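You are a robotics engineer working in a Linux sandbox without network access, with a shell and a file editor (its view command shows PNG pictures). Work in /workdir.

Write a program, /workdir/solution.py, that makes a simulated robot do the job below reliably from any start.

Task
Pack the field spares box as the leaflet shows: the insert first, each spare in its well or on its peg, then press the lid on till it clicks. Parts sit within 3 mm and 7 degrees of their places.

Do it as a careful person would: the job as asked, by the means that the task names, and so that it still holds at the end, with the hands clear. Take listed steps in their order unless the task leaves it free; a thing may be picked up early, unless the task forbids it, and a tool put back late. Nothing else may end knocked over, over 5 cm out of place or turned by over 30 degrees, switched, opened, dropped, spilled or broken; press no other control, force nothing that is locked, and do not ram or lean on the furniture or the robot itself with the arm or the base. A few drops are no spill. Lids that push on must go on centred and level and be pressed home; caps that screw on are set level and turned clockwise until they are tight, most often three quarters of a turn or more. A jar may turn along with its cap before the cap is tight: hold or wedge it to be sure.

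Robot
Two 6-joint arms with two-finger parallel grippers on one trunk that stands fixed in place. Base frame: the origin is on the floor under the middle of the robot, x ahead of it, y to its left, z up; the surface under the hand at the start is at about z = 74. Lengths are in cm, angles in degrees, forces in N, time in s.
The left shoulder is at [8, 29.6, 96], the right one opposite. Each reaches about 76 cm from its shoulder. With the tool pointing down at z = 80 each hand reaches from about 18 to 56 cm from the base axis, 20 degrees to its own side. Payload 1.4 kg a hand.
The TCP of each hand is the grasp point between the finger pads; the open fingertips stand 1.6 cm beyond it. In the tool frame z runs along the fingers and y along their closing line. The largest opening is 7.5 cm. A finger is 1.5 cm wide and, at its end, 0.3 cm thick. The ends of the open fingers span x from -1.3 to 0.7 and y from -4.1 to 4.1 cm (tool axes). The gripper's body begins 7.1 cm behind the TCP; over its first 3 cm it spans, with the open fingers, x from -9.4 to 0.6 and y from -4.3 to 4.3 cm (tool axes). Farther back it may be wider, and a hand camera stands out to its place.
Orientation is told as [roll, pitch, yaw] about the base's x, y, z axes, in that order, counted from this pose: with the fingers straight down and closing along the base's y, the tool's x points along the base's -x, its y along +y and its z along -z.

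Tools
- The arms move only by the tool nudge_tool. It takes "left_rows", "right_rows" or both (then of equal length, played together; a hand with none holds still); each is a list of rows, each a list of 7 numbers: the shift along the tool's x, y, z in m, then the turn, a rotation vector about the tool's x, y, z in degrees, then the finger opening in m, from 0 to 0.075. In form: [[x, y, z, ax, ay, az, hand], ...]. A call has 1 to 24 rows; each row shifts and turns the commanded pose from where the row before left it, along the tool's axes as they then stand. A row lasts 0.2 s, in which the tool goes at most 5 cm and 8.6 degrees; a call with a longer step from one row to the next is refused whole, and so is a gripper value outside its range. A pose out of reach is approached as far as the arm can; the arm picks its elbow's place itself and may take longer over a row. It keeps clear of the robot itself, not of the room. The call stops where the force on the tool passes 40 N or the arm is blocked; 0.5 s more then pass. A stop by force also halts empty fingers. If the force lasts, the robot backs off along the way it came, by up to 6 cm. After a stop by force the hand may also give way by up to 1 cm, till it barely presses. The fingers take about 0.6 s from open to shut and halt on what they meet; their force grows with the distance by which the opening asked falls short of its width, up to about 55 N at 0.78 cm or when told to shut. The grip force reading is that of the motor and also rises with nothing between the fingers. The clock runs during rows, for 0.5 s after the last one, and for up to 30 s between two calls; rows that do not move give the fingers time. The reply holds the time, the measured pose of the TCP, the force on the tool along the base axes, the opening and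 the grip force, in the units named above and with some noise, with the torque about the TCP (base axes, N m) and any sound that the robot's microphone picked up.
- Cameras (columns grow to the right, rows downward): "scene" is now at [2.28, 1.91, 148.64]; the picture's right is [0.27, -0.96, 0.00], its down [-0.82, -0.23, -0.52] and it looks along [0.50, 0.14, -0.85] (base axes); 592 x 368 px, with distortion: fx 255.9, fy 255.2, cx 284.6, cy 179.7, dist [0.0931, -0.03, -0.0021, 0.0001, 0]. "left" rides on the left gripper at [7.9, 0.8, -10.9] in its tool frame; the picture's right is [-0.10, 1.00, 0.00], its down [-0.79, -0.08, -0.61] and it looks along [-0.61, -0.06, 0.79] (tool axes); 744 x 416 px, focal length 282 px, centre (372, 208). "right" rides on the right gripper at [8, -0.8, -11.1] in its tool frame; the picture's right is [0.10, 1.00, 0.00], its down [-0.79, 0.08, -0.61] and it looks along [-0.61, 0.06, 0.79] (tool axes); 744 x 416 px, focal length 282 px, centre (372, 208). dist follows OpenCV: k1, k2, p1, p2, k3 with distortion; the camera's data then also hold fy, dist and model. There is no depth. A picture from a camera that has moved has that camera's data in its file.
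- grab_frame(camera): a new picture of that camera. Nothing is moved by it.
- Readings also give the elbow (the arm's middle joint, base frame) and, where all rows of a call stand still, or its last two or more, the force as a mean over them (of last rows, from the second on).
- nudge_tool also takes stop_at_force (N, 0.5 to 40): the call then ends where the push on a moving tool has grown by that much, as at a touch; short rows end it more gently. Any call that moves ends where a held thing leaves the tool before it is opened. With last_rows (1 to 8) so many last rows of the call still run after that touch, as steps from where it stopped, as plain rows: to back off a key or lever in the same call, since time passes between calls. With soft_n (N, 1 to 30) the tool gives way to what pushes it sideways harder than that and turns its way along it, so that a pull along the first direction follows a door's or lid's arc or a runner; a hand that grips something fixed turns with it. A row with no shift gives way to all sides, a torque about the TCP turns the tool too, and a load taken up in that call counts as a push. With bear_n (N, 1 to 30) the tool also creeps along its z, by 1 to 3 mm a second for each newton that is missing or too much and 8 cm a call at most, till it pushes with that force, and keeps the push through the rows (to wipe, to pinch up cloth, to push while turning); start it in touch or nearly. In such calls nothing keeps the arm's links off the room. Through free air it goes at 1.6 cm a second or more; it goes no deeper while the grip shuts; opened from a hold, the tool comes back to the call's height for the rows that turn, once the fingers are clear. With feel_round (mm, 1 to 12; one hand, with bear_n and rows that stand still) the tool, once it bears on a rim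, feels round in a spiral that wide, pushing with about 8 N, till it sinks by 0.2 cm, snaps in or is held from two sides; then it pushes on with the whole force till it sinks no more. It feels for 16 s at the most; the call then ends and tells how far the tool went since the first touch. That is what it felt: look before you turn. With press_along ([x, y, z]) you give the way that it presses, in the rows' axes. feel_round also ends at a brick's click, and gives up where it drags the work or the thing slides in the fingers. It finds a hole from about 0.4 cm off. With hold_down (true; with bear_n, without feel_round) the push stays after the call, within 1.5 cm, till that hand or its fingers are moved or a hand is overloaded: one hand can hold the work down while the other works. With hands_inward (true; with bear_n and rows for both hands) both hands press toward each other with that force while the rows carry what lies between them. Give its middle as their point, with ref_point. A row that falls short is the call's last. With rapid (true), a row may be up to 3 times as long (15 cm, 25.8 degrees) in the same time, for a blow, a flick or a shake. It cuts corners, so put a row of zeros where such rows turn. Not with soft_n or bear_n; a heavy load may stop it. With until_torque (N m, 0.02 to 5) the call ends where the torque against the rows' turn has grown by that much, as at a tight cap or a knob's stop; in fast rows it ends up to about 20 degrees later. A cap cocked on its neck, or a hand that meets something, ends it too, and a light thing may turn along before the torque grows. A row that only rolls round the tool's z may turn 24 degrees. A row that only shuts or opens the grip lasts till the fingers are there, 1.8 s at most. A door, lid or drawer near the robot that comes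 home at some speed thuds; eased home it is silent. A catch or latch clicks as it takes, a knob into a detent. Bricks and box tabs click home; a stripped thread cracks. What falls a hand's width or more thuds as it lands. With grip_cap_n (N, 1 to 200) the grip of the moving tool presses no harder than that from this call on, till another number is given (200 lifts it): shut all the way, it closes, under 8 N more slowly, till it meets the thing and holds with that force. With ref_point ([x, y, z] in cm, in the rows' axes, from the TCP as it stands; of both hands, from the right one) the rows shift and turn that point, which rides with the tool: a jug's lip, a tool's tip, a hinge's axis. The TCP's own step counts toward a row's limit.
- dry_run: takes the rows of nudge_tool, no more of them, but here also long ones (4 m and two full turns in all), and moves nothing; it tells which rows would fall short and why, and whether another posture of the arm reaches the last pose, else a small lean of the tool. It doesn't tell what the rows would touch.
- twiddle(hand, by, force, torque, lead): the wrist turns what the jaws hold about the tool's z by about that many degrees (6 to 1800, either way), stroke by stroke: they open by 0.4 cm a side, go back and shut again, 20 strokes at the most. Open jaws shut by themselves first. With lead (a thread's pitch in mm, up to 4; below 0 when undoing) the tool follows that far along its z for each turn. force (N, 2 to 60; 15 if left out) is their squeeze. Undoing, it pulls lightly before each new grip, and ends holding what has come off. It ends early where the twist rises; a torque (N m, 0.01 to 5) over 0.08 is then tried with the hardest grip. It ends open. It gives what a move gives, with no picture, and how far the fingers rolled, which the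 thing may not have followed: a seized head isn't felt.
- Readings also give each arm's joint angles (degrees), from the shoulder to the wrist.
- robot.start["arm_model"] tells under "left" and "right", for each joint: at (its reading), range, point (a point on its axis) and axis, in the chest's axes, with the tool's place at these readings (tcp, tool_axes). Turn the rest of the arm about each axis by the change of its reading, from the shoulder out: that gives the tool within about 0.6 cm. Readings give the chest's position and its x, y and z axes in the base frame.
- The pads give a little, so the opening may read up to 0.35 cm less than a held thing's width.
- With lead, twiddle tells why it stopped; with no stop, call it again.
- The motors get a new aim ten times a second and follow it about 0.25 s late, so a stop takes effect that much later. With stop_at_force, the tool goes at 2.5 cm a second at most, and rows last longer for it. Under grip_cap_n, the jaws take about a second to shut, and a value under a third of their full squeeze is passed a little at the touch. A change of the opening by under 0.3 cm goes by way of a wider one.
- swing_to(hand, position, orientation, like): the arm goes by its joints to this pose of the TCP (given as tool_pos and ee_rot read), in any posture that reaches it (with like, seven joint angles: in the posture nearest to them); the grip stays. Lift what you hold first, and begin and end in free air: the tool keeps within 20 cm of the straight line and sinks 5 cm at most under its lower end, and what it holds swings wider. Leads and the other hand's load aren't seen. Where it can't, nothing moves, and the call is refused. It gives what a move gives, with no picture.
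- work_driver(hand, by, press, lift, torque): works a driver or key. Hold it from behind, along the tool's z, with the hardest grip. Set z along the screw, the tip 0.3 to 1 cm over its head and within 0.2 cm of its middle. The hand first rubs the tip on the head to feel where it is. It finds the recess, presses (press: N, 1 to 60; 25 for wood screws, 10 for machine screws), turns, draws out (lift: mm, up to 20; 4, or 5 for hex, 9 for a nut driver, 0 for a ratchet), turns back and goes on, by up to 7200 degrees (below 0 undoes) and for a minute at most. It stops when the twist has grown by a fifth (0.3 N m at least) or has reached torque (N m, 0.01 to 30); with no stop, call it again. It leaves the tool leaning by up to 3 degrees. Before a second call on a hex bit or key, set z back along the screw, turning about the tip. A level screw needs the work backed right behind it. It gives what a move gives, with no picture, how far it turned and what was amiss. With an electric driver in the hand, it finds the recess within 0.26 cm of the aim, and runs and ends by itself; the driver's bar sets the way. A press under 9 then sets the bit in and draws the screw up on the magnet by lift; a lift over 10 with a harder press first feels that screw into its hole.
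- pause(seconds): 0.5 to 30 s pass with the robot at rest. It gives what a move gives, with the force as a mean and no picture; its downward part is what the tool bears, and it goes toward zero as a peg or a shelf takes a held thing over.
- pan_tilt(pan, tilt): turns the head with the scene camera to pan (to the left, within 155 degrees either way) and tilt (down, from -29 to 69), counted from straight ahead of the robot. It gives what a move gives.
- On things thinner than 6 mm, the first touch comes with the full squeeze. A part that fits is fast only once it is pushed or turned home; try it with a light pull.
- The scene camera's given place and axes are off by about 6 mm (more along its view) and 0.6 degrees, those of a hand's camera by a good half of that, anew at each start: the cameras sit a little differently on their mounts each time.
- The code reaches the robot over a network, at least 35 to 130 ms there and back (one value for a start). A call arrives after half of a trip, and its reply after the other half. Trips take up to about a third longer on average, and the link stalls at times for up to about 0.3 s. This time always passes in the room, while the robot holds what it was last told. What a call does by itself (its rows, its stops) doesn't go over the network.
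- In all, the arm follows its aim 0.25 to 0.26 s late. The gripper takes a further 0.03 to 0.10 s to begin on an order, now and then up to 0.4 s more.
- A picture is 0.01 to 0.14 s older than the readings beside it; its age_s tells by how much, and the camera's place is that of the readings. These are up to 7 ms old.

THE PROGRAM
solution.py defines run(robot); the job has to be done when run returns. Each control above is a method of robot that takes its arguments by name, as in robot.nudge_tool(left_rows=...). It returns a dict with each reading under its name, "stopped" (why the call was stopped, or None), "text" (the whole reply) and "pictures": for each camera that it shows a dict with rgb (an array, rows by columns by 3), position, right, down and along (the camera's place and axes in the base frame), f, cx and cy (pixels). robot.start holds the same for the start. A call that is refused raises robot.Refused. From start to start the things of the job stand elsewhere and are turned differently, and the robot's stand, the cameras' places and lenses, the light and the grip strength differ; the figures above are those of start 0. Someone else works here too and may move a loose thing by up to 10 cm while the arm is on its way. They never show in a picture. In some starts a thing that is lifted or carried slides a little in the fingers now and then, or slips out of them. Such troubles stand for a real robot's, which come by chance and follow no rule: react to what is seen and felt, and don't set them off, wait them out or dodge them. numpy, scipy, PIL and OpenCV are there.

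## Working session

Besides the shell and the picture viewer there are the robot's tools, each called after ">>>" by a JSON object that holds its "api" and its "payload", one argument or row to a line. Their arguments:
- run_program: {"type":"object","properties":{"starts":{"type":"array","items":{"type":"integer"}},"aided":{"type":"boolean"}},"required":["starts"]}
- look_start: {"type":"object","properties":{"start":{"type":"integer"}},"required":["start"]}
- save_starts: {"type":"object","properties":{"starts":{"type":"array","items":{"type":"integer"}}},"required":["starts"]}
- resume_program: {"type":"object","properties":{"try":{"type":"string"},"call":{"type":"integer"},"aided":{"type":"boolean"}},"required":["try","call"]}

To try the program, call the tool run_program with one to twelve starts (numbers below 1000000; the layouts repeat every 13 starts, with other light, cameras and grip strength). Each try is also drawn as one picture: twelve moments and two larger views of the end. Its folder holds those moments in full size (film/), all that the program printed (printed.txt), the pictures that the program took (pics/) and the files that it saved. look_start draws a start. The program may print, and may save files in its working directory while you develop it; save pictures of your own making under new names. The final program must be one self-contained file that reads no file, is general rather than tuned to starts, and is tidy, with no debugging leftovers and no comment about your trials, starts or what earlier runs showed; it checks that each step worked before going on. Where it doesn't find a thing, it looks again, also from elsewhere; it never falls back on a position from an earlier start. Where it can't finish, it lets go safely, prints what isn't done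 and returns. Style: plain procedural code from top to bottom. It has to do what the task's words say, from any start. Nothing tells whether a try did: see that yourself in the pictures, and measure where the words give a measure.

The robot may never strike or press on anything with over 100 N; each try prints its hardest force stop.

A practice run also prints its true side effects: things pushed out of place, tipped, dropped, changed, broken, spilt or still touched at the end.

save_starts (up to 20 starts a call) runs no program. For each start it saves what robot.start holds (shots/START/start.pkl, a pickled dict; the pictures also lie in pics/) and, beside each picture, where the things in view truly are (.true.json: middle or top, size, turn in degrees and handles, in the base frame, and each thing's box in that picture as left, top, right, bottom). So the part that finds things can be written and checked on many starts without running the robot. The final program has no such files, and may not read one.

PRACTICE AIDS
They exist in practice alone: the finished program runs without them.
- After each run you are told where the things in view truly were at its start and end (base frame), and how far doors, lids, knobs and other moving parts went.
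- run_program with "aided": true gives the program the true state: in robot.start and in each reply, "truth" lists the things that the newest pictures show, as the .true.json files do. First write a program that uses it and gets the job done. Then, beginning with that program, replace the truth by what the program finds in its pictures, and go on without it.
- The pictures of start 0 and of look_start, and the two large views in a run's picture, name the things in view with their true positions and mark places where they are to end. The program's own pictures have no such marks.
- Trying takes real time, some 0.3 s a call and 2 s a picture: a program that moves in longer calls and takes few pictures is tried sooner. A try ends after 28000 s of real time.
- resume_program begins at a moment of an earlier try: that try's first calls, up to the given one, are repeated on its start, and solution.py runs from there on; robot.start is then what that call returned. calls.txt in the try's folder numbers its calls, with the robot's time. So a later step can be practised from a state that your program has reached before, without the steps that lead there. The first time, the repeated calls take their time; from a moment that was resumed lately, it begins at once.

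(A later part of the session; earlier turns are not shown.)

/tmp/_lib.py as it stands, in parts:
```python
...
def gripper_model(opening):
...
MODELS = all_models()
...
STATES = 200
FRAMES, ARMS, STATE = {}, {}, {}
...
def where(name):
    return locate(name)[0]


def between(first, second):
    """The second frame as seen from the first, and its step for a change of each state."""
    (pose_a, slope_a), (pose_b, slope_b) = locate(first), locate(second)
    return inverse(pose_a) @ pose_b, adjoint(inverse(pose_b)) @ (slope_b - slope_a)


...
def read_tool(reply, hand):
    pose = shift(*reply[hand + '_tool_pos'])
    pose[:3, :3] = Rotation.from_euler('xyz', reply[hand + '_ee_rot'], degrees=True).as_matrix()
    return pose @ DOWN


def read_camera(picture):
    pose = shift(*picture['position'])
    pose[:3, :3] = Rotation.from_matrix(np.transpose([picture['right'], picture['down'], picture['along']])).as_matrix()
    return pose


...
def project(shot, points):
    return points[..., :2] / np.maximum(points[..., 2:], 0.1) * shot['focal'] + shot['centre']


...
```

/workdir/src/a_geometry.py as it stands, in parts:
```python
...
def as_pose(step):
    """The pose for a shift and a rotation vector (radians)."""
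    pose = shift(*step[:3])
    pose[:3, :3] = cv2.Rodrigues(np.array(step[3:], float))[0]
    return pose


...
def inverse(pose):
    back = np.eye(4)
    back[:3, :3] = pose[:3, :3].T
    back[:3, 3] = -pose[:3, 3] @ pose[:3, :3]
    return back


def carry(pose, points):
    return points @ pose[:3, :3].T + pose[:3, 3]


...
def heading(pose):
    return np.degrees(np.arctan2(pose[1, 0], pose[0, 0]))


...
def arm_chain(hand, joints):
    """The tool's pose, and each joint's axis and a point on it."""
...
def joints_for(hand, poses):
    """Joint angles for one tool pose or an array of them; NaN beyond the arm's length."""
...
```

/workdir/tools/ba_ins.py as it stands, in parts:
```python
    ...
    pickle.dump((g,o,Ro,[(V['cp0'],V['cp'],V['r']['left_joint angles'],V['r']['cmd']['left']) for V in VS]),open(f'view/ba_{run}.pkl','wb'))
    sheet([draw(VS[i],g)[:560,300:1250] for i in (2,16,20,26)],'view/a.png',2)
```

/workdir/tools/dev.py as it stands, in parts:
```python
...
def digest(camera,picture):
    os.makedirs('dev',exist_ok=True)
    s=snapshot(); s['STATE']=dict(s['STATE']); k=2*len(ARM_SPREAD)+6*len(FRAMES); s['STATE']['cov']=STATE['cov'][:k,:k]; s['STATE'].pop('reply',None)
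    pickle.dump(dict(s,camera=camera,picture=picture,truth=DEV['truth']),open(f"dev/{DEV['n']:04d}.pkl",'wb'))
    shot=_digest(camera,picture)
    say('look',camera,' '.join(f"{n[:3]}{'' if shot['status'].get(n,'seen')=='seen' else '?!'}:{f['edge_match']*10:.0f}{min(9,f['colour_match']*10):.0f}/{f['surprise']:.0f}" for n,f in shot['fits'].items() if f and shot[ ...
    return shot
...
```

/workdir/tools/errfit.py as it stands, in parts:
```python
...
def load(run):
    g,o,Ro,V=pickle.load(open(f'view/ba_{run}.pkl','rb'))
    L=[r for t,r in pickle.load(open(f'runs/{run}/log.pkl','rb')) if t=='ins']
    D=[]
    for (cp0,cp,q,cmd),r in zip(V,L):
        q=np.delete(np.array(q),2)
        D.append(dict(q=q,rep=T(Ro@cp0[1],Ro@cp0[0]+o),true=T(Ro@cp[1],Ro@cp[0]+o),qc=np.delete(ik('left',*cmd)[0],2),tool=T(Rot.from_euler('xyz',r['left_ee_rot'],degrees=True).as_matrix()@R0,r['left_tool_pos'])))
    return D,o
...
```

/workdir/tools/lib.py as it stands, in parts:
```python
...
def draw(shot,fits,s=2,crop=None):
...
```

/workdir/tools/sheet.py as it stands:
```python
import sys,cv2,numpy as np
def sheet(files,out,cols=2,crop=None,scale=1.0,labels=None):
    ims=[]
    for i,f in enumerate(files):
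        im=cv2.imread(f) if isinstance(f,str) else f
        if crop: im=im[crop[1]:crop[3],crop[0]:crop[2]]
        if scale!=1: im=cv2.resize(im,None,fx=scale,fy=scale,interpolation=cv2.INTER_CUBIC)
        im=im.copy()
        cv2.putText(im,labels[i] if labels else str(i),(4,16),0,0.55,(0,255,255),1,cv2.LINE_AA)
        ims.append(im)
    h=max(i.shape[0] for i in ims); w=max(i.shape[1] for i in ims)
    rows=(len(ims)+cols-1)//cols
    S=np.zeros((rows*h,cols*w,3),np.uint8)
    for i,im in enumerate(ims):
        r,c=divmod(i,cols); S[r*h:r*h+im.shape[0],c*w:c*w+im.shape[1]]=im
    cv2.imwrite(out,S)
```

View /workdir/runs/011_start12/film.png

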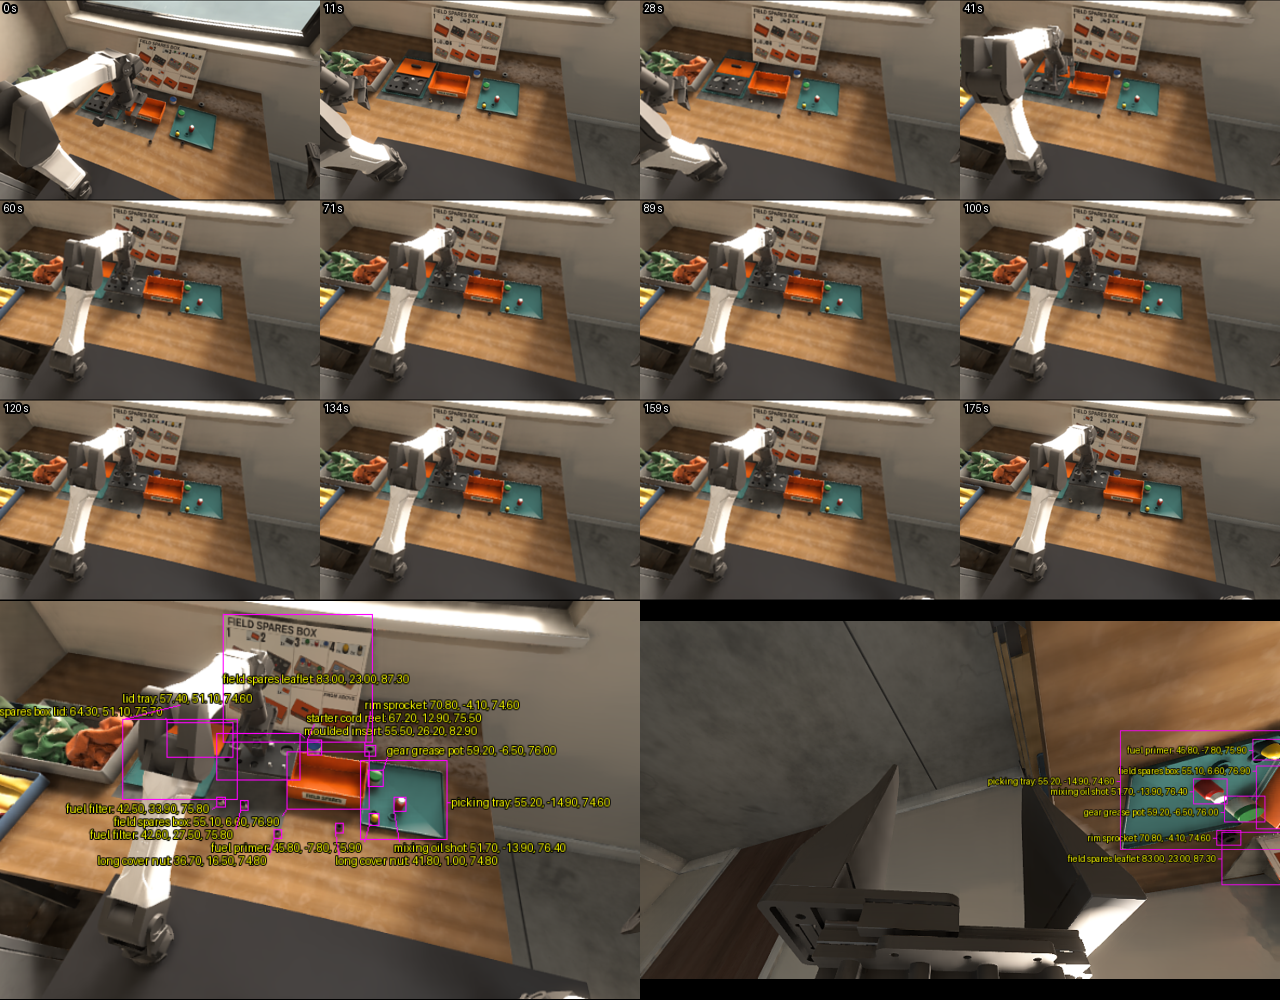

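View /workdir/runs/011_start4/film.png

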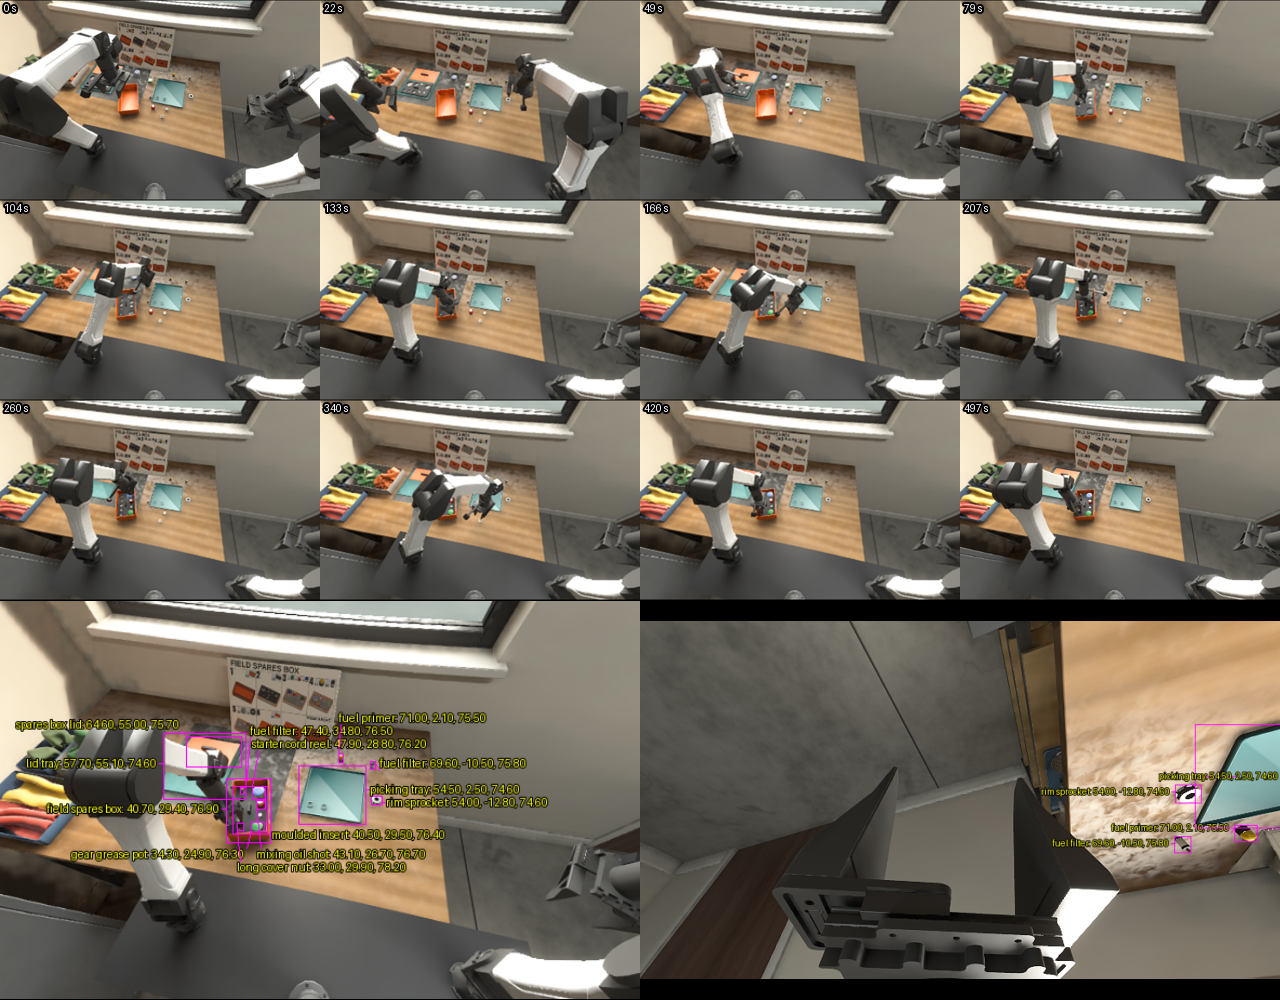

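```bash
cd /workdir; grep -v "  line " runs/011_start4/printed.txt | cut -c1-200 | grep -v "look left\|look right" | head -120
```

```text
[6 11s] look scene box:78/1 lid?!:81/1 ins:88/1 ree:107/1 pot:77/0 oil:77/1 fil:66/0 fil?!:57/0 pri:64/0 spr:86/1 nut:45/0 nut:65/0
[19 42s] CHECKPOINT boot
[19 42s] ===== insert left 8 0.8314023499073534
[31 57s] grasp err [-0.53 -0.52 -0.54  0.98 -0.76 -0.62] true [50.7, 55.2] z74.4 yaw-91.0 tilt0 | est [50.66 55.27 74.39] yaw-91.0 tilt0.0
[32 59s] width 0.95 0.9 54.1
[34 60s] in hand change [-0.    0.49 -0.02  0.   -0.04  0.33] true [51.1, 55.1] z77.5 yaw-91.0 tilt0 | est [51.03 55.22 77.5 ] yaw-90.8 tilt0.2
[35 62s] CHECKPOINT held
[47 76s]   after look [-0.09  0.36  0.  ] True
[47 76s] CHECKPOINT hover
[48 79s] DIP insert 0.75 [ 3.43 -1.2 ] lag [-0.03  1.44 -1.    0.53 -0.25 -0.09] [-0.5, -0.1, -0.4]
[49 79s]    seen [ 3.12 -1.64 -0.73 -0.67 -1.93 -0.07] true [41.0, 28.8] z78.6 yaw-161.0 tilt2 | est [40.8  28.89 79.03] yaw-161.3 tilt2.1
[51 82s] DOWN [ 1.32 -0.7   0.43 -0.52 -1.49 -0.02] true [41.2, 28.8] z74.4 yaw-161.0 tilt1 | est [41.04 28.94 74.62] yaw-161.3 tilt1.6
[55 88s] SEATED insert [-1.49 -0.38  1.25  0.08  0.08  0.03] true [41.2, 28.8] z74.4 yaw-161.0 tilt0 | est [41.14 28.9  74.31] yaw-161.2 tilt0.1
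[55 88s] CHECKPOINT done
[55 88s] ===== pot left 30 7.455030442055278
[66 102s] grasp err [-0.04 -0.06  0.    0.41 -0.27 -0.15] true [60.3, 18.4] z74.0 yaw160.0 tilt0 | est [60.34 18.43 73.91] yaw161.0 tilt0.1
[67 104s] width 3.5 3.6 21.1
[69 106s] in hand change [-0.01 -0.01  0.01 -0.1   0.48 -0.22] true [59.8, 18.6] z77.3 yaw160.0 tilt1 | est [59.82 18.52 77.23] yaw160.8 tilt0.9
[70 108s] CHECKPOINT held
[88 129s]   after look [ 1.62 -0.95  0.  ] False
[93 133s]   after look [-0.59 -0.03  0.  ] True
[102 140s]   after look [-0.08 -0.83  0.  ] True
[102 140s] CHECKPOINT hover
[103 143s] DIP pot 0.47 [-1.62  3.39] lag [-0.04  1.55 -0.82  0.59 -0.15 -0.39] [-0.4, 0.1, 0.8]
[104 143s]    seen [-1.48  2.34 -0.45  2.39  1.1  -0.69] true [35.0, 23.8] z75.3 yaw63.0 tilt2 | est [34.85 23.88 75.38] yaw63.1 tilt2.7
[106 144s] DOWN [-0.73  0.94 -0.    2.15  0.98 -0.89] true [35.2, 23.8] z74.7 yaw63.0 tilt2 | est [35.   23.75 74.76] yaw62.7 tilt2.4
[110 150s] SEATED pot [-0.21  0.99  0.16 -0.28 -0.62 -0.4 ] true [35.1, 23.8] z74.7 yaw63.0 tilt0 | est [35.15 23.95 74.78] yaw63.5 tilt0.5
[110 150s] CHECKPOINT done
[110 150s] ===== oil left 8 1.1846886670956216
[117 164s] grasp err [ 0.01 -0.02  0.05 -0.02 -0.21 -0.14] true [39.0, 11.2] z74.0 yaw-148.0 tilt0 | est [38.94 11.26 74.  ] yaw-148.5 tilt0.1
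[118 166s] width 2.45 2.55 21.4
[120 168s] in hand change [ 0.2   0.06 -0.   -0.49  0.54 -0.24] true [38.6, 11.2] z77.7 yaw-148.0 tilt1 | est [38.57 11.31 77.7 ] yaw-148.7 tilt1.6
[121 170s] CHECKPOINT held
[136 188s]   after look [-0.56  0.28  0.  ] True
[143 194s]   after look [-0.57  0.3   0.  ] True
[151 201s]   after look [-0.37  0.16  0.  ] True
[151 201s] CHECKPOINT hover
[152 203s] DIP oil 0.71 [-3.12 -1.68] lag [-0.24  1.31 -0.58  0.66 -0.11 -0.38] [-1.9, -0.1, 0.5]
[153 203s]    seen [-1.81 -0.25 -0.68 -1.31  2.25  0.09] true [43.6, 26.1] z75.1 yaw-25.0 tilt2 | est [43.44 26.14 75.15] yaw-26.7 tilt2.6
[155 205s] DOWN [-0.77  0.1  -0.06 -1.31  1.96 -0.02] true [43.7, 26.1] z74.7 yaw-25.0 tilt2 | est [43.64 26.26 74.71] yaw-26.6 tilt2.3
[159 210s] SEATED oil [ 0.48  0.25 -0.14 -0.   -0.87 -0.16] true [43.6, 26.1] z74.7 yaw-25.0 tilt0 | est [43.74 26.19 74.75] yaw-26.7 tilt1.0
[159 210s] CHECKPOINT done
[159 210s] ===== reel left 30 6.212834967909736
[170 227s] grasp err [-0.01 -0.06 -0.07 -0.55 -0.1  -0.73] true [66.1, 30.6] z74.0 yaw57.0 tilt0 | est [66.23 30.68 74.02] yaw59.0 tilt0.1
[171 230s] width 4.11 4.2 20.4
[173 232s] in hand change [-0.01 -0.01 -0.   -0.28  0.16  0.18] true [65.4, 30.6] z77.4 yaw58.0 tilt1 | est [65.48 30.65 77.45] yaw59.3 tilt1.2
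[174 233s] CHECKPOINT held
[189 252s]   after look [0.07 0.19 0.  ] True
[189 252s] CHECKPOINT hover
[190 254s] DIP reel 0.43 [-2.02 -0.52] lag [-0.42  1.69 -0.99  0.92 -0.24 -0.15] [-1.3, 0.6, 0.7]
[191 254s]    seen [-0.08  0.74 -0.39  1.36  1.42  0.39] true [48.1, 28.5] z75.3 yaw32.0 tilt2 | est [48.11 28.42 75.45] yaw33.4 tilt1.9
[193 256s] DOWN [ 1.66 -0.37 -0.02  1.26  1.28  0.42] true [48.3, 28.5] z74.7 yaw32.0 tilt2 | est [48.28 28.49 74.75] yaw33.6 tilt1.8
[197 261s] SEATED reel [-0.04  0.02 -0.3   0.13 -0.07  1.62] true [48.3, 28.6] z74.7 yaw33.0 tilt0 | est [48.34 28.71 74.74] yaw35.4 tilt0.1
[197 261s] CHECKPOINT done
[197 261s] skip primer
[197 261s] ===== filter 1 left -8 3.0457434531126935
[207 276s] grasp err [ 0.02  0.07  0.1   0.21 -0.16 -0.33] true [46.3, 14.8] z74.0 yaw-87.0 tilt0 | est [46.24 14.86 73.98] yaw-87.8 tilt0.4
[208 279s] width 1.39 1.5 21.3
[210 280s] in hand change [ 0.   -0.15 -0.   -0.22  0.28 -0.04] true [46.2, 14.8] z78.2 yaw-87.0 tilt0 | est [46.18 14.86 78.2 ] yaw-87.6 tilt0.0
[211 282s] CHECKPOINT held
[228 301s]   after look [-0.58 -0.32  0.  ] False
[241 312s]   after look [-0.56 -0.3   0.  ] False
[254 322s]   after look [-0.32 -0.42  0.  ] False
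[254 322s] CHECKPOINT hover
[255 325s] DIP filter 1 0.48 [2.03 0.05] lag [-0.35  1.64 -0.82  0.94 -0.24 -0.13] [-1.2, 0.0, 1.5]
[256 325s]    seen [ 2.11 -1.05 -0.49 -0.95 -1.4  -0.53] true [47.3, 34.6] z75.4 yaw-146.0 tilt2 | est [47.14 34.49 75.35] yaw-146.9 tilt1.7
[258 326s] DOWN [ 0.94 -0.08 -0.18 -0.89 -1.37 -0.58] true [47.4, 34.6] z74.7 yaw-146.0 tilt2 | est [47.24 34.51 74.59] yaw-146.8 tilt1.6
[262 331s] SEATED filter 1 [-0.92  1.4  -0.04 -1.52 -0.93  0.04] true [48.0, 34.4] z74.7 yaw-147.0 tilt0 | est [47.88 34.49 74.76] yaw-146.3 tilt1.7
[262 331s] CHECKPOINT done
[262 331s] skip filter 2
[262 331s] ===== nut 1 left 0 0.8353366518061701
[272 347s] grasp err [ 0.03  0.08  0.02 -0.02  0.1  -0.31] true [33.9, 4.0] z74.0 yaw94.0 tilt0 | est [33.87  4.05 73.97] yaw93.4 tilt0.0
[273 350s] width 1.6 1.63 20.9
[275 352s] in hand change [ 0.05 -0.03  0.   -0.58  0.42  0.47] true [33.9, 4.2] z77.6 yaw94.0 tilt1 | est [33.84  4.31 77.64] yaw93.9 tilt0.1
[276 354s] CHECKPOINT held
[293 372s]   after look [ 0.28 -0.07  0.  ] False
[293 372s] CHECKPOINT hover
[294 374s] DIP nut 1 0.62 [-0.93  3.05] lag [-0.31  1.66 -0.84  0.92 -0.26 -0.28] [-0.8, 0.0, 1.4]
[295 374s]    seen [ 0.08  1.59 -0.58  2.23  1.   -0.32] true [36.1, 30.7] z76.5 yaw78.0 tilt3 | est [36.12 30.74 76.55] yaw78.1 tilt2.4
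[297 376s] DOWN [ 0.07  1.59  0.12  2.24  1.18 -0.39] true [36.1, 30.7] z75.9 yaw78.0 tilt3 | est [36.16 30.75 75.95] yaw78.0 tilt2.5
[301 381s] SEATED nut 1 [ -0.43   0.73   0.25  -0.75  -0.05 -27.44] true [36.1, 30.7] z75.9 yaw78.0 tilt0 | est [36.17 30.77 75.86] yaw51.1 tilt0.8
[301 381s] CHECKPOINT done
[301 381s] ===== nut 2 left 0 3.194743898331701
[312 395s] grasp err [ 0.   -0.01  0.01  0.23  0.11  0.44] true [40.0, 2.0] z74.0 yaw40.0 tilt0 | est [39.92  2.02 73.95] yaw38.8 tilt0.0
[313 397s] width 1.56 1.63 20.8
[315 399s] in hand change [ 0.   -0.22  0.   -1.31  1.23  0.73] true [39.8, 2.1] z77.5 yaw39.0 tilt1 | est [39.79  2.17 77.42] yaw39.6 tilt1.5
[316 401s] CHECKPOINT held
[328 414s]   after look [-0.06  0.48  0.  ] True
[340 424s]   after look [0.43 0.36 0.  ] True
[345 428s]   after look [-0.05  0.3   0.  ] True
[345 428s] CHECKPOINT hover
[346 430s] DIP nut 2 -0.46 [-0.27 -3.86] lag [-0.5   3.32 -0.26  0.17 -0.22 -0.27] [-1.0, 0.7, 11.5]
[347 430s]    seen [  1.15  -3.54   0.49   4.04  -2.83 -22.13] true [33.3, 29.6] z77.1 yaw79.0 tilt3 | est [33.05 29.64 77.62] yaw56.3 tilt4.9
[350 433s]   after look [0.81 0.41 0.  ] True
[356 438s]   after look [-1.29  0.34  0.  ] True
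[362 443s]   after look [-0.03 -0.03  0.  ] True
[362 443s] CHECKPOINT hover
[363 445s] DIP nut 2 -0.51 [ 1.04 -3.71] lag [-0.16  3.13 -0.15 -0.16 -0.09  0.08] [-1.8, 0.0, 11.8]
[364 445s]    seen [ 1.11 -4.    0.54  0.44  0.03 -0.7 ] true [33.4, 29.7] z77.1 yaw100.0 tilt3 | est [33.07 29.66 77.66] yaw77.9 tilt0.4
[378 457s]   after look [0.39 0.7  0.  ] False
[380 459s]   after look [-0.18  0.57  0.  ] True
[383 461s]   after look [-0.31  0.3   0.  ] True
[383 461s] CHECKPOINT hover
[384 463s] DIP nut 2 -0.50 [ 0.97 -4.05] lag [-0.15  3.61  0.24  0.33 -0.13 -0.01] [-0.9, 0.6, 14.1]
[385 463s]    seen [ 1.52 -3.76  0.52  1.68  0.83 -0.4 ] true [33.3, 29.7] z77.0 yaw100.0 tilt5 | est [33.11 29.7  77.65] yaw78.2 tilt1.9
[394 471s]   after look [0.42 0.2  0.  ] True
[407 482s]   after look [ 0.56 -1.03  0.  ] False
[420 493s]   after look [ 4.71 -9.01  0.  ] False
[420 493s] CHECKPOINT hover
[421 496s] DIP nut 2 -0.15 [-6.1  -8.47] lag [ 0.14  3.96  0.49  0.29  0.44 -0.23] [-0.6, 1.4, 16.5]
[422 496s]    seen [-6.85 -8.63  0.15 -0.8   3.5   6.95] true [33.1, 30.0] z76.6 yaw104.0 tilt7 | est [32.69 29.92 77.28] yaw82.7 tilt3.6
[423 497s] PUT FAILED
```

```bash
cd /workdir; export OMP_NUM_THREADS=1 OPENBLAS_NUM_THREADS=1; cat > /tmp/a.py <<'E'
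exec(open('/workdir/tools/lib.py').read())
L=pickle.load(open('runs/011_start12/calls.pkl','rb'))
for n,k,kw,r,cmd in L[27:40]:
    if 'left_tool_pos' in r:
        q=joints_for('left',read_tool(r,'left'))
        print(n,k,len(kw.get('left_rows',[])),r['clock'],r['left_tool_pos'],r['left_ee_rot'],'cmd',arm_chain('left',cmd['left'])[0][:3,3],'lag',cmd['left']-q,r['left_wrist_force'],r['stopped'])
    else:
        print(n,k,[(t['name'],t['centre'],t['foot_top_z'],t['tilt']) for t in r['truth'] if t['name'] in('field spares box','moulded insert')])
n,k,kw,r,cmd=L[33]
P=arm_chain('left',L[32][4]['left'])[0]
for row in kw['left_rows']:
    P=P@as_pose(np.r_[np.array(row[:3])*100,np.radians(row[3:6])]); print(P[:3,3],joints_for('left',P))
print(L[33][3]['text'])
E
python3 /tmp/a.py
```

```text
28 nudge_tool 1 52.2 [50.41, 50.39, 78.03] [0.5, -3.2, 0.6] cmd [50.55 50.04 78.85] lag [ 0.4  -0.91 -0.1   0.82 -0.11 -0.02] [0.8, 1.0, 0.1] None
29 grab_frame [('field spares box', [54.4, 26.1, 76.9], [74.0, 79.8], 0), ('moulded insert', [50.4, 51.1, 76.4], [74.4, 78.4], 0)]
30 nudge_tool 2 53.8 [50.41, 50.38, 78.05] [0.6, -3.2, 0.6] cmd [50.55 50.04 78.85] lag [ 0.36 -0.81 -0.26  0.91 -0.2  -0.06] [0.0, 1.0, 0.0] None
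31 nudge_tool 5 55.4 [49.7, 50.19, 80.33] [-0.4, -0.8, 0.8] cmd [50.23 50.4  83.28] lag [ 0.   -3.34 -0.46  1.1  -0.08 -0.12] [-0.4, -0.6, -3.3] None
32 grab_frame [('field spares box', [54.4, 26.1, 76.9], [74.0, 79.8], 0), ('moulded insert', [49.4, 50.6, 78.5], [76.1, 81.0], 3)]
33 nudge_tool 3 57.0 [49.54, 50.55, 82.93] [-0.8, -0.1, 1.3] cmd [48.76 50.36 83.1 ] lag [-0.15 -1.45  2.8   0.23  0.   -0.09] [-2.0, -1.2, 0.4] None
34 nudge_tool 14 60.4 [51.8, 26.73, 84.9] [3.7, -1.8, 2.1] cmd [53.2  26.12 87.39] lag [ 0.5  -3.09 -0.43 -1.71  0.01  0.97] [2.4, -0.7, -2.2] None
35 grab_frame [('field spares box', [55.1, 6.6, 76.9], [74.0, 79.8], 0), ('moulded insert', [50.9, 26.9, 82.4], [79.7, 85.2], 4)]
36 nudge_tool 4 62.7 [53.56, 25.87, 84.73] [1.8, -3.9, 2.1] cmd [53.92 25.26 84.02] lag [ 0.32  0.72  0.15 -1.48 -1.14 -0.37] [-2.8, -0.3, -1.0] None
37 grab_frame [('field spares box', [55.1, 6.6, 76.9], [74.0, 79.8], 0), ('moulded insert', [53.4, 26.1, 83.0], [80.9, 85.0], 0)]
38 nudge_tool 1 64.1 [54.01, 26.16, 83.38] [2.1, -2.7, 1.6] cmd [53.85 26.5  83.34] lag [-0.37 -0.19  0.51  0.02 -0.21 -0.99] [-2.6, -0.2, -1.9] None
39 nudge_tool 1 64.9 [54.85, 26.3, 83.9] [1.9, -4.6, 1.8] cmd [55.66 26.43 85.08] lag [-0.32 -2.89  2.73 -3.01 -0.25  0.15] [1.9, 0.6, -1.0] None
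40 nudge_tool 1 65.7 [54.99, 26.2, 83.88] [1.8, -5.1, 2.0] cmd [55.73 25.91 85.27] lag [ 0.1  -3.    2.49 -2.64 -0.21  1.14] [3.6, -0.5, -1.6] None
[50.42 50.64 83.61] [-22.9   72.33  22.86  82.52  90.48 -21.19]
[50.86 49.57 83.81] [-21.61  71.55  23.95  82.01  90.64 -19.86]
[51.38 48.16 84.06] [-19.92  70.54  25.37  81.35  90.84 -18.12]
[51.95 46.42 84.36] [-17.87  69.31  27.1   80.54  91.09 -16.01]
[52.51 44.39 84.7 ] [-15.51  67.89  29.08  79.62  91.38 -13.57]
[51.71 41.84 85.6 ] [-12.91  70.47  22.45  87.41  91.69 -10.9 ]
[53.42 39.74 86.54] [-10.18  65.66  29.16  80.96  92.02  -8.08]
[53.69 37.28 86.46] [-7.39 63.39 33.75 78.23 92.36 -5.21]
[53.83 34.86 86.39] [-4.65 61.45 37.6  75.89 92.69 -2.38]
[53.83 32.57 86.52] [-2.06 59.82 40.39 74.35 93.01  0.29]
[53.74 30.5  86.81] [ 0.3  58.41 42.37 73.42 93.29  2.72]
[53.57 28.7  87.05] [ 2.35 57.18 44.1  72.61 93.54  4.84]
[53.38 27.24 87.25] [ 4.04 56.16 45.52 71.95 93.75  6.58]
[53.2  26.12 87.39] [ 5.33 55.4  46.61 71.43 93.9   7.91]
clock: 60.4
left_tool_pos: [51.8, 26.73, 84.9]
left_ee_rot: [3.7, -1.8, 2.1]
left_wrist_force: [2.4, -0.7, -2.2]
left_moment: [0.01, 0.12, 0.0]
left_grip_width: 3.36
left_gripper_force: 57.1
left_joint angles: [4.8, 58.4, 0.0, 47.2, 73.0, 93.9, 6.9]
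left_elbow: [30.4, 27.9, 109.81]
right_tool_pos: [21.57, -48.1, 96.04]
right_ee_rot: [1.2, -5.6, -26.1]
right_wrist_force: [1.7, -0.9, 1.2]
right_moment: [-0.06, -0.01, -0.06]
right_grip_width: 7.5
right_gripper_force: 0.0
right_joint angles: [-47.7, -2.5, 0.0, 110.8, 67.0, 86.8, -21.5]
right_elbow: [6.61, -30.61, 122.39]
left joints allow a turn about the tool's z of: [130.0, -110.0]
chest position: [-0.0, 0.01, 95.99]
chest axes: [[1.0, 0.0, 0.0], [0.0, 1.0, 0.0], [0.0, 0.0, 1.0]]
head pan, tilt: [12.0, 56.1]
```

```bash
cd /workdir; export OMP_NUM_THREADS=1 OPENBLAS_NUM_THREADS=1; sed -n '/===== nut 2/,/DIP nut 2/p' runs/011_start4/printed.txt | grep -v "  line " | cut -c1-180; ls runs/011_start4/dev | tr '\n' ' '; cat > tools/devlib.py <<'E'
exec(open('/workdir/tools/lib.py').read())
def load(run,n):
    d=pickle.load(open(f'runs/{run}/dev/{n:04d}.pkl','rb'))
    FRAMES.clear(); FRAMES.update(d['FRAMES']); ARMS.update(d['ARMS']); STATE.update(d['STATE'])
    c=np.zeros((STATES,STATES)); k=len(STATE['cov']); c[:k,:k]=STATE['cov']; STATE['cov']=c
    for n,f in FRAMES.items():
        if 'kind' in f: f['model']=MODELS[f['kind']]
        if n in ARMS: f['model']=gripper_model(ARMS[n].get('width',7.5))
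    return d
def devs(run): return sorted(int(os.path.basename(f)[:4]) for f in glob.glob(f'runs/{run}/dev/*.pkl'))
def crop_at(shot,name,fits,half=60,s=4):
    c=project(shot,carry(between(shot['camera'],name)[0],FRAMES[name]['model']['middle']))
    im=draw(shot,fits,s); im=cv2.copyMakeBorder(im,half*s,half*s,half*s,half*s,0)
    x,y=np.clip(c,0,[743,415]).astype(int)*s
    return im[y:y+2*half*s,x:x+2*half*s].copy()
E
cat > /tmp/a.py <<'E'
exec(open('/workdir/tools/devlib.py').read())
ims=[]
for n in [k for k in devs('011_start4') if 305<k<350]:
    d=load('011_start4',n); shot=digest(d['camera'],d['picture'])
    im=crop_at(shot,'nut 2',{k:v for k,v in shot['fits'].items() if k in('nut 2','insert')},40,4); cv2.putText(im,str(n),(5,20),0,.7,(0,255,255),2); ims.append(im)
    t=min([t for t in d['truth'] if 'nut' in t['name']],key=lambda t:np.hypot(*(t['centre'][:2]-where('nut 2')[:2,3])))
    print(n,where('nut 2')[:3,3],t['centre'],t['foot_top_z'],t['yaw'],heading(where('nut 2')),FRAMES['nut 2']['pose'][:3,3],where('insert')[:3,3],[(t['centre'],t['foot_top_z']) for t in d['truth'] if 'insert' in t['name']])
while len(ims)%4: ims.append(ims[0]*0)
cv2.imwrite('view/a.png',np.vstack([np.hstack(ims[i:i+4]) for i in range(0,len(ims),4)]))
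E
python3 /tmp/a.py
```

```text
[301 381s] ===== nut 2 left 0 3.194743898331701
[303 386s] look left lef:70/0 nut:49/6
[306 389s] look left lef:70/0 nut:49/2
[311 394s] look left lef:70/0 nut:39/1
[312 395s] grasp err [ 0.   -0.01  0.01  0.23  0.11  0.44] true [40.0, 2.0] z74.0 yaw40.0 tilt0 | est [39.92  2.02 73.95] yaw38.8 tilt0.0
[313 397s] width 1.56 1.63 20.8
[315 399s] look left nut:48/6
[315 399s] in hand change [ 0.   -0.22  0.   -1.31  1.23  0.73] true [39.8, 2.1] z77.5 yaw39.0 tilt1 | est [39.79  2.17 77.42] yaw39.6 tilt1.5
[316 401s] CHECKPOINT held
[318 405s] look left box:89/2 ins:89/7 pot:56/4 fil?!:27/0 fil:79/3 pri:99/1 nut:34/0
[320 408s] look left box:79/1 ins:79/4 pot:56/3 pri:99/1 nut:65/3 nut:59/18
[328 414s] look left box:79/1 ins?!:39/3 pot?!:46/3 pri:89/0 nut:55/2 nut:59/1
[328 414s]   after look [-0.06  0.48  0.  ] True
[340 424s] look left box:79/1 ins?!:49/4 pot?!:45/3 pri:89/1 nut:45/1 nut:59/1
[340 424s]   after look [0.43 0.36 0.  ] True
[345 428s] look left box:79/2 ins?!:39/1 pot?!:46/2 pri:79/1 nut:55/1 nut:59/0
[345 428s]   after look [-0.05  0.3   0.  ] True
[345 428s] CHECKPOINT hover
[346 430s] DIP nut 2 -0.46 [-0.27 -3.86] lag [-0.5   3.32 -0.26  0.17 -0.22 -0.27] [-1.0, 0.7, 11.5]
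0006.pkl 0009.pkl 0011.pkl 0015.pkl 0017.pkl 0019.pkl 0021.pkl 0023.pkl 0028.pkl 0034.pkl 0037.pkl 0039.pkl 0047.pkl 0049.pkl 0051.pkl 0055.pkl 0057.pkl 0062.pkl 0065.pkl 0069.pkl 0073.pkl 0075.pkl 0088.pkl 0093.pkl 0102.pkl 0104.pkl 0106.pkl 0110.pkl 0112.pkl 0115.pkl 0117.pkl 0120.pkl 0124.pkl 0126.pkl 0136.pkl 0143.pkl 0151.pkl 0153.pkl 0155.pkl 0159.pkl 0161.pkl 0163.pkl 0168.pkl 0173.pkl 0176.pkl 0178.pkl 0189.pkl 0191.pkl 0193.pkl 0197.pkl 0199.pkl 0203.pkl 0205.pkl 0210.pkl 0213.pkl 0215.pkl 0228.pkl 0241.pkl 0254.pkl 0256.pkl 0258.pkl 0262.pkl 0265.pkl 0270.pkl 0272.pkl 0275.pkl 0278.pkl 0280.pkl 0293.pkl 0295.pkl 0297.pkl 0301.pkl 0303.pkl 0306.pkl 0311.pkl 0315.pkl 0318.pkl 0320.pkl 0328.pkl 0340.pkl 0345.pkl 0347.pkl 0350.pkl 0356.pkl 0362.pkl 0364.pkl 0378.pkl 0380.pkl 0383.pkl 0385.pkl 0394.pkl 0407.pkl 0420.pkl 0422.pkl 306 [39.92  2.02 73.95] [40.0, 2.0, 74.8] [74.0, 75.6] 40.0 38.89435156601049 [39.92  2.02 73.95] [41.14 28.86 74.42] [([41.0, 28.8, 76.4], [74.4, 78.4])]
311 [39.92  2.02 73.95] [40.0, 2.0, 74.8] [74.0, 75.6] 40.0 38.840029566779776 [39.92  2.02 73.95] [41.14 28.86 74.42] [([41.0, 28.8, 76.4], [74.4, 78.4])]
315 [39.79  2.17 77.42] [39.8, 2.1, 78.4] [77.5, 79.2] 39.0 39.60918030818427 [0.28 0.01 2.2 ] [41.14 28.86 74.42] [([41.0, 28.8, 76.4], [74.4, 78.4])]
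318 [30.95 29.73 84.91] [30.9, 29.5, 85.9] [85.0, 86.7] 78.0 78.41260845245024 [0.27 0.01 2.2 ] [41.14 28.86 74.42] [([41.0, 28.8, 76.4], [74.4, 78.4])]
320 [32.3  29.57 78.64] [32.6, 29.5, 79.0] [78.2, 79.8] 79.0 57.24542475368133 [0.64 0.02 1.61] [41.14 28.86 74.41] [([41.0, 28.8, 76.4], [74.4, 78.4])]
328 [33.07 29.66 77.7 ] [33.4, 29.6, 78.0] [77.2, 78.9] 79.0 56.735918663815745 [0.65 0.02 1.6 ] [41.14 28.86 74.41] [([41.4, 28.8, 76.4], [74.4, 78.4])]
340 [33.12 29.65 77.7 ] [33.4, 29.6, 78.1] [77.2, 78.9] 79.0 56.41557326996312 [0.66 0.03 1.59] [41.14 28.87 74.41] [([41.4, 28.8, 76.4], [74.4, 78.4])]
345 [33.09 29.65 77.72] [33.4, 29.6, 78.0] [77.2, 78.9] 79.0 56.29539234256803 [0.66 0.03 1.59] [41.14 28.87 74.41] [([41.4, 28.8, 76.4], [74.4, 78.4])]
347 [33.05 29.64 77.62] [33.3, 29.6, 78.0] [77.1, 78.8] 79.0 56.26787762081947 [0.66 0.03 1.59] [41.16 28.86 74.41] [([41.4, 28.8, 76.4], [74.4, 78.4])]
```

View /workdir/view/a.png

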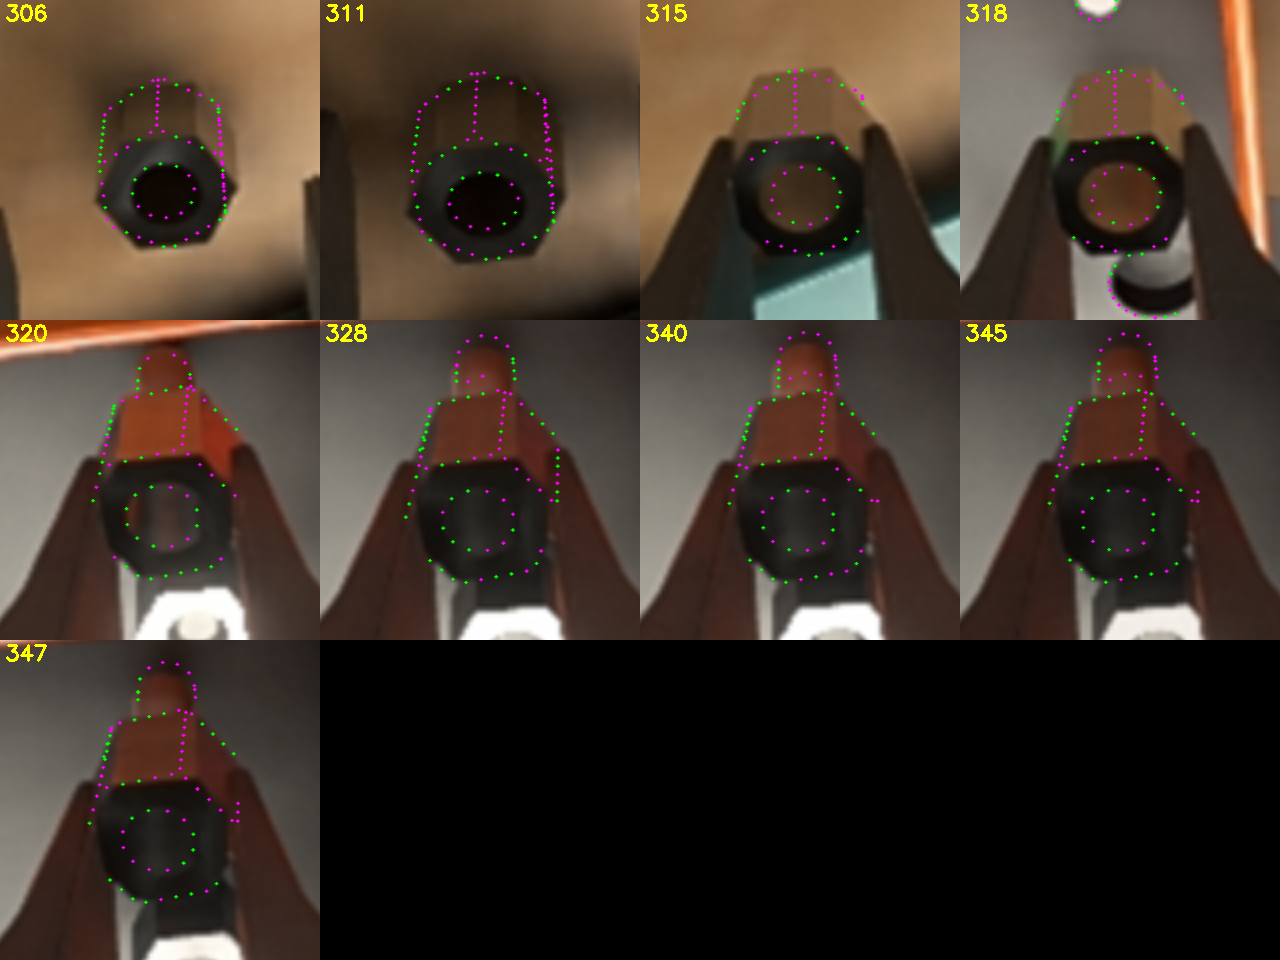

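```bash
cd /workdir; export OMP_NUM_THREADS=1 OPENBLAS_NUM_THREADS=1; cat > /tmp/a.py <<'E'
exec(open('/workdir/tools/devlib.py').read())
ims=[]
for n,name in [(102,'pot'),(151,'oil'),(189,'reel'),(254,'filter 1'),(293,'nut 1'),(47,'insert')]:
    d=load('011_start4',n); shot=digest(d['camera'],d['picture'])
    im=crop_at(shot,name,{k:v for k,v in shot['fits'].items() if k in(name,'insert','box')},72,3); cv2.putText(im,str(n),(5,20),0,.7,(0,255,255),2); ims.append(im)
cv2.imwrite('view/a.png',np.vstack([np.hstack(ims[i:i+3]) for i in range(0,len(ims),3)]))
d=load('011_start4',55); shot=digest(d['camera'],d['picture']); cv2.imwrite('view/b.png',draw(shot,shot['fits'],2))
E
python3 /tmp/a.py
```

```text
(no output)
```

View /workdir/view/a.png

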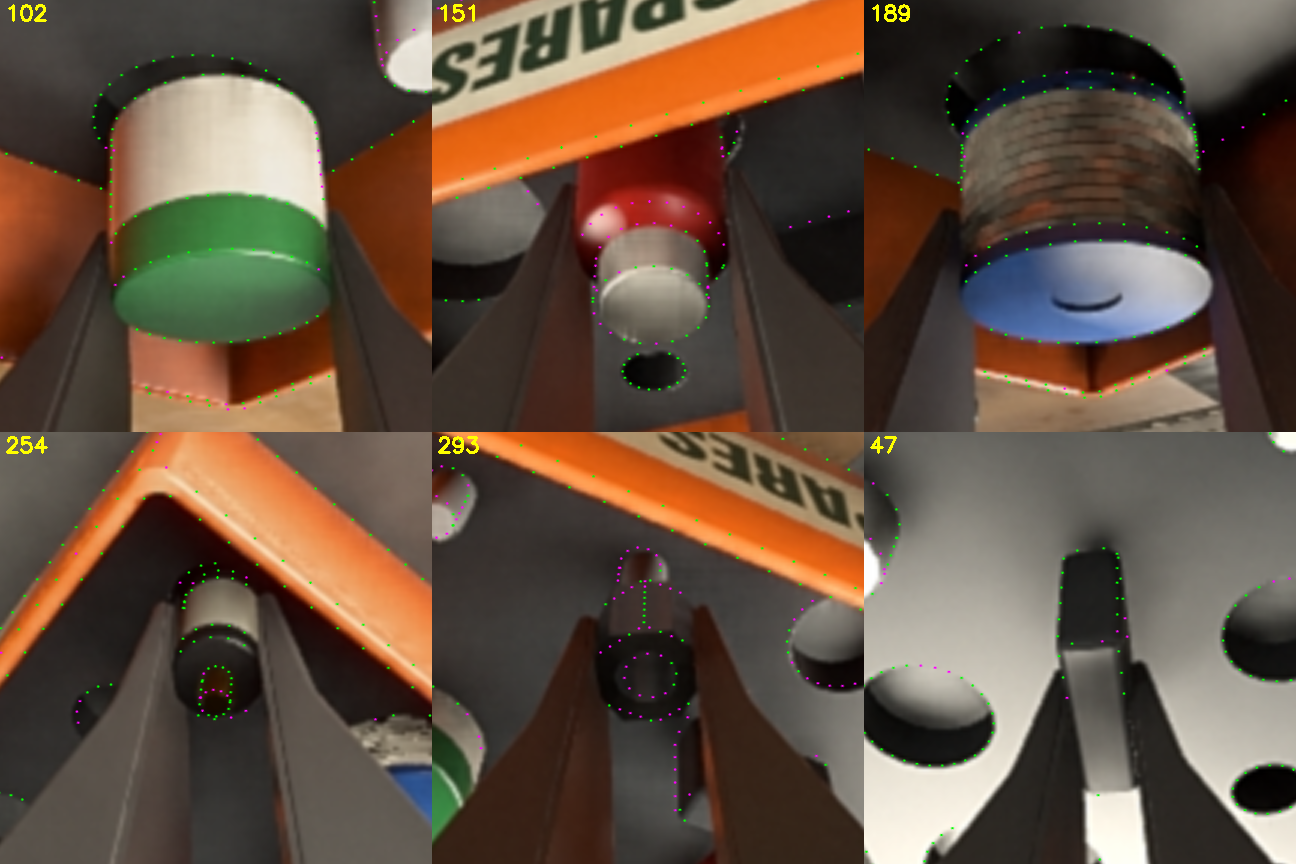

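View /workdir/view/b.png

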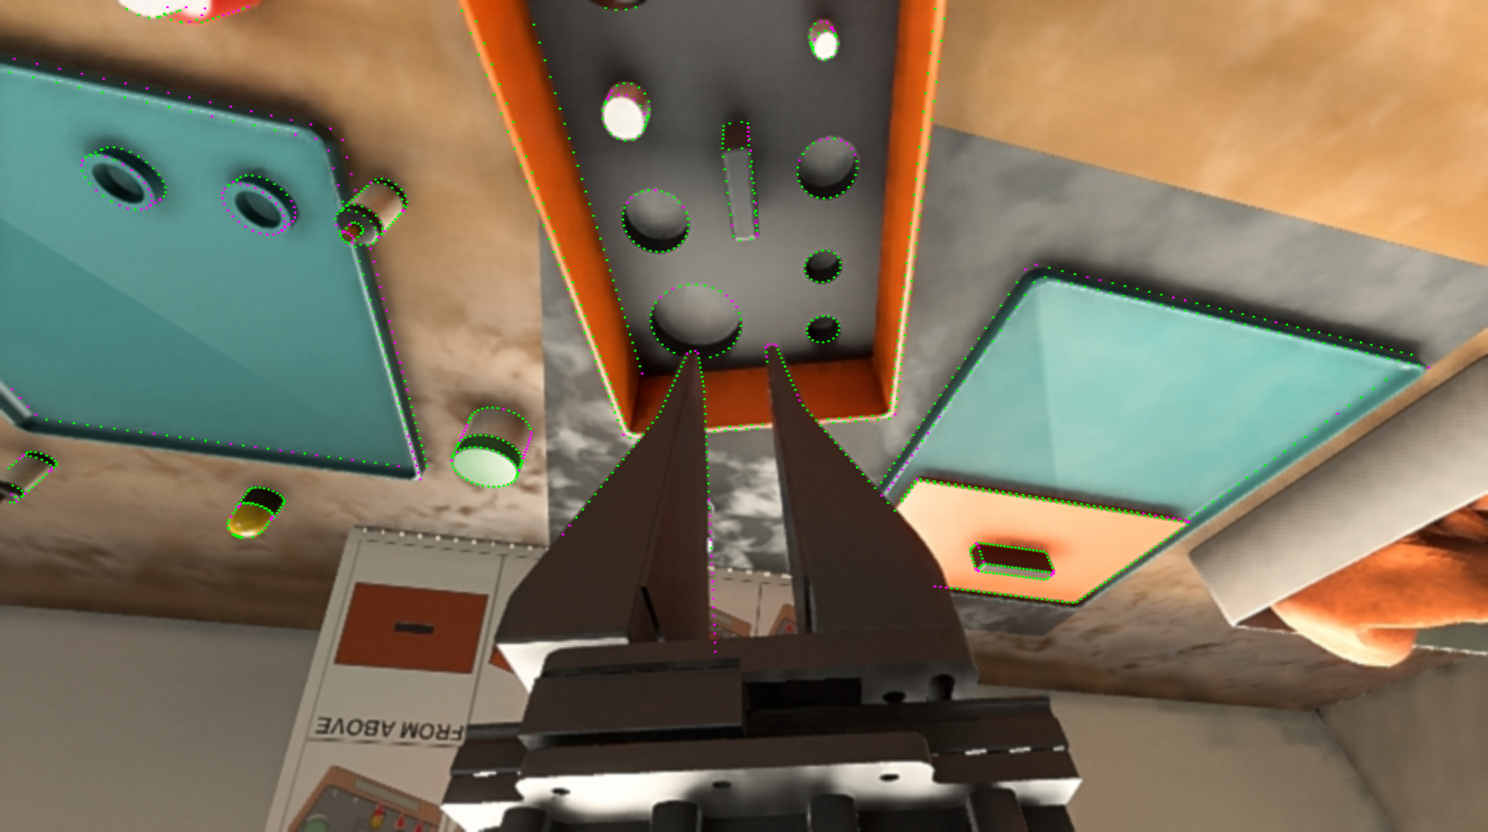

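```bash
cd /workdir; export OMP_NUM_THREADS=1 OPENBLAS_NUM_THREADS=1; cat > /tmp/a.py <<'E'
exec(open('/workdir/tools/devlib.py').read())
import json
C=[]
for run in sorted(glob.glob('runs/010_*')):
    L=pickle.load(open(run+'/log.pkl','rb'))
    for tag,d in L:
        for cam,p in d.get('pictures',{}).items():
            if cam=='scene': continue
            for t in d['truth']:
                if t['name'] in('rim sprocket',):
                    c=carry(inverse(read_camera(p)),np.array(t['centre']))
                    if c[2]>5:
                        px=c[:2]/c[2]*p['f']+[p['cx'],p['cy']]
                        if 60<px[0]<680 and 50<px[1]<360: C.append((np.linalg.norm(c),run,px,p['rgb'],t))
C.sort(key=lambda c:c[0]); ims=[]
for dist,run,px,rgb,t in C[:12]:
    x,y=px.astype(int); im=cv2.resize(cv2.copyMakeBorder(np.array(rgb),60,60,60,60,0)[y+15:y+105,x+15:x+105,::-1],None,fx=3.5,fy=3.5,interpolation=cv2.INTER_CUBIC); ims.append(im); print(round(dist),run,t['size'],t['yaw'])
cv2.imwrite('view/a.png',np.vstack([np.hstack(ims[i:i+4]) for i in range(0,len(ims),4)]))
E
python3 /tmp/a.py
```

```text
28 runs/010_start11 [3.3, 3.3, 1.3] -70.0
28 runs/010_start14 [3.3, 3.3, 1.3] 12.0
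28 runs/010_start6 [3.3, 3.3, 1.3] -163.0
29 runs/010_start6 [3.3, 3.3, 1.3] -163.0
29 runs/010_start14 [3.3, 3.3, 1.3] 12.0
30 runs/010_start3 [3.3, 3.3, 1.3] 167.0
32 runs/010_start11 [3.3, 3.3, 1.3] -70.0
32 runs/010_start4 [3.3, 3.3, 1.3] -5.0
33 runs/010_start0 [3.3, 3.3, 1.3] 123.0
33 runs/010_start10 [3.3, 3.3, 1.3] -12.0
34 runs/010_start0 [3.3, 3.3, 1.3] 123.0
34 runs/010_start10 [3.3, 3.3, 1.3] -12.0
```

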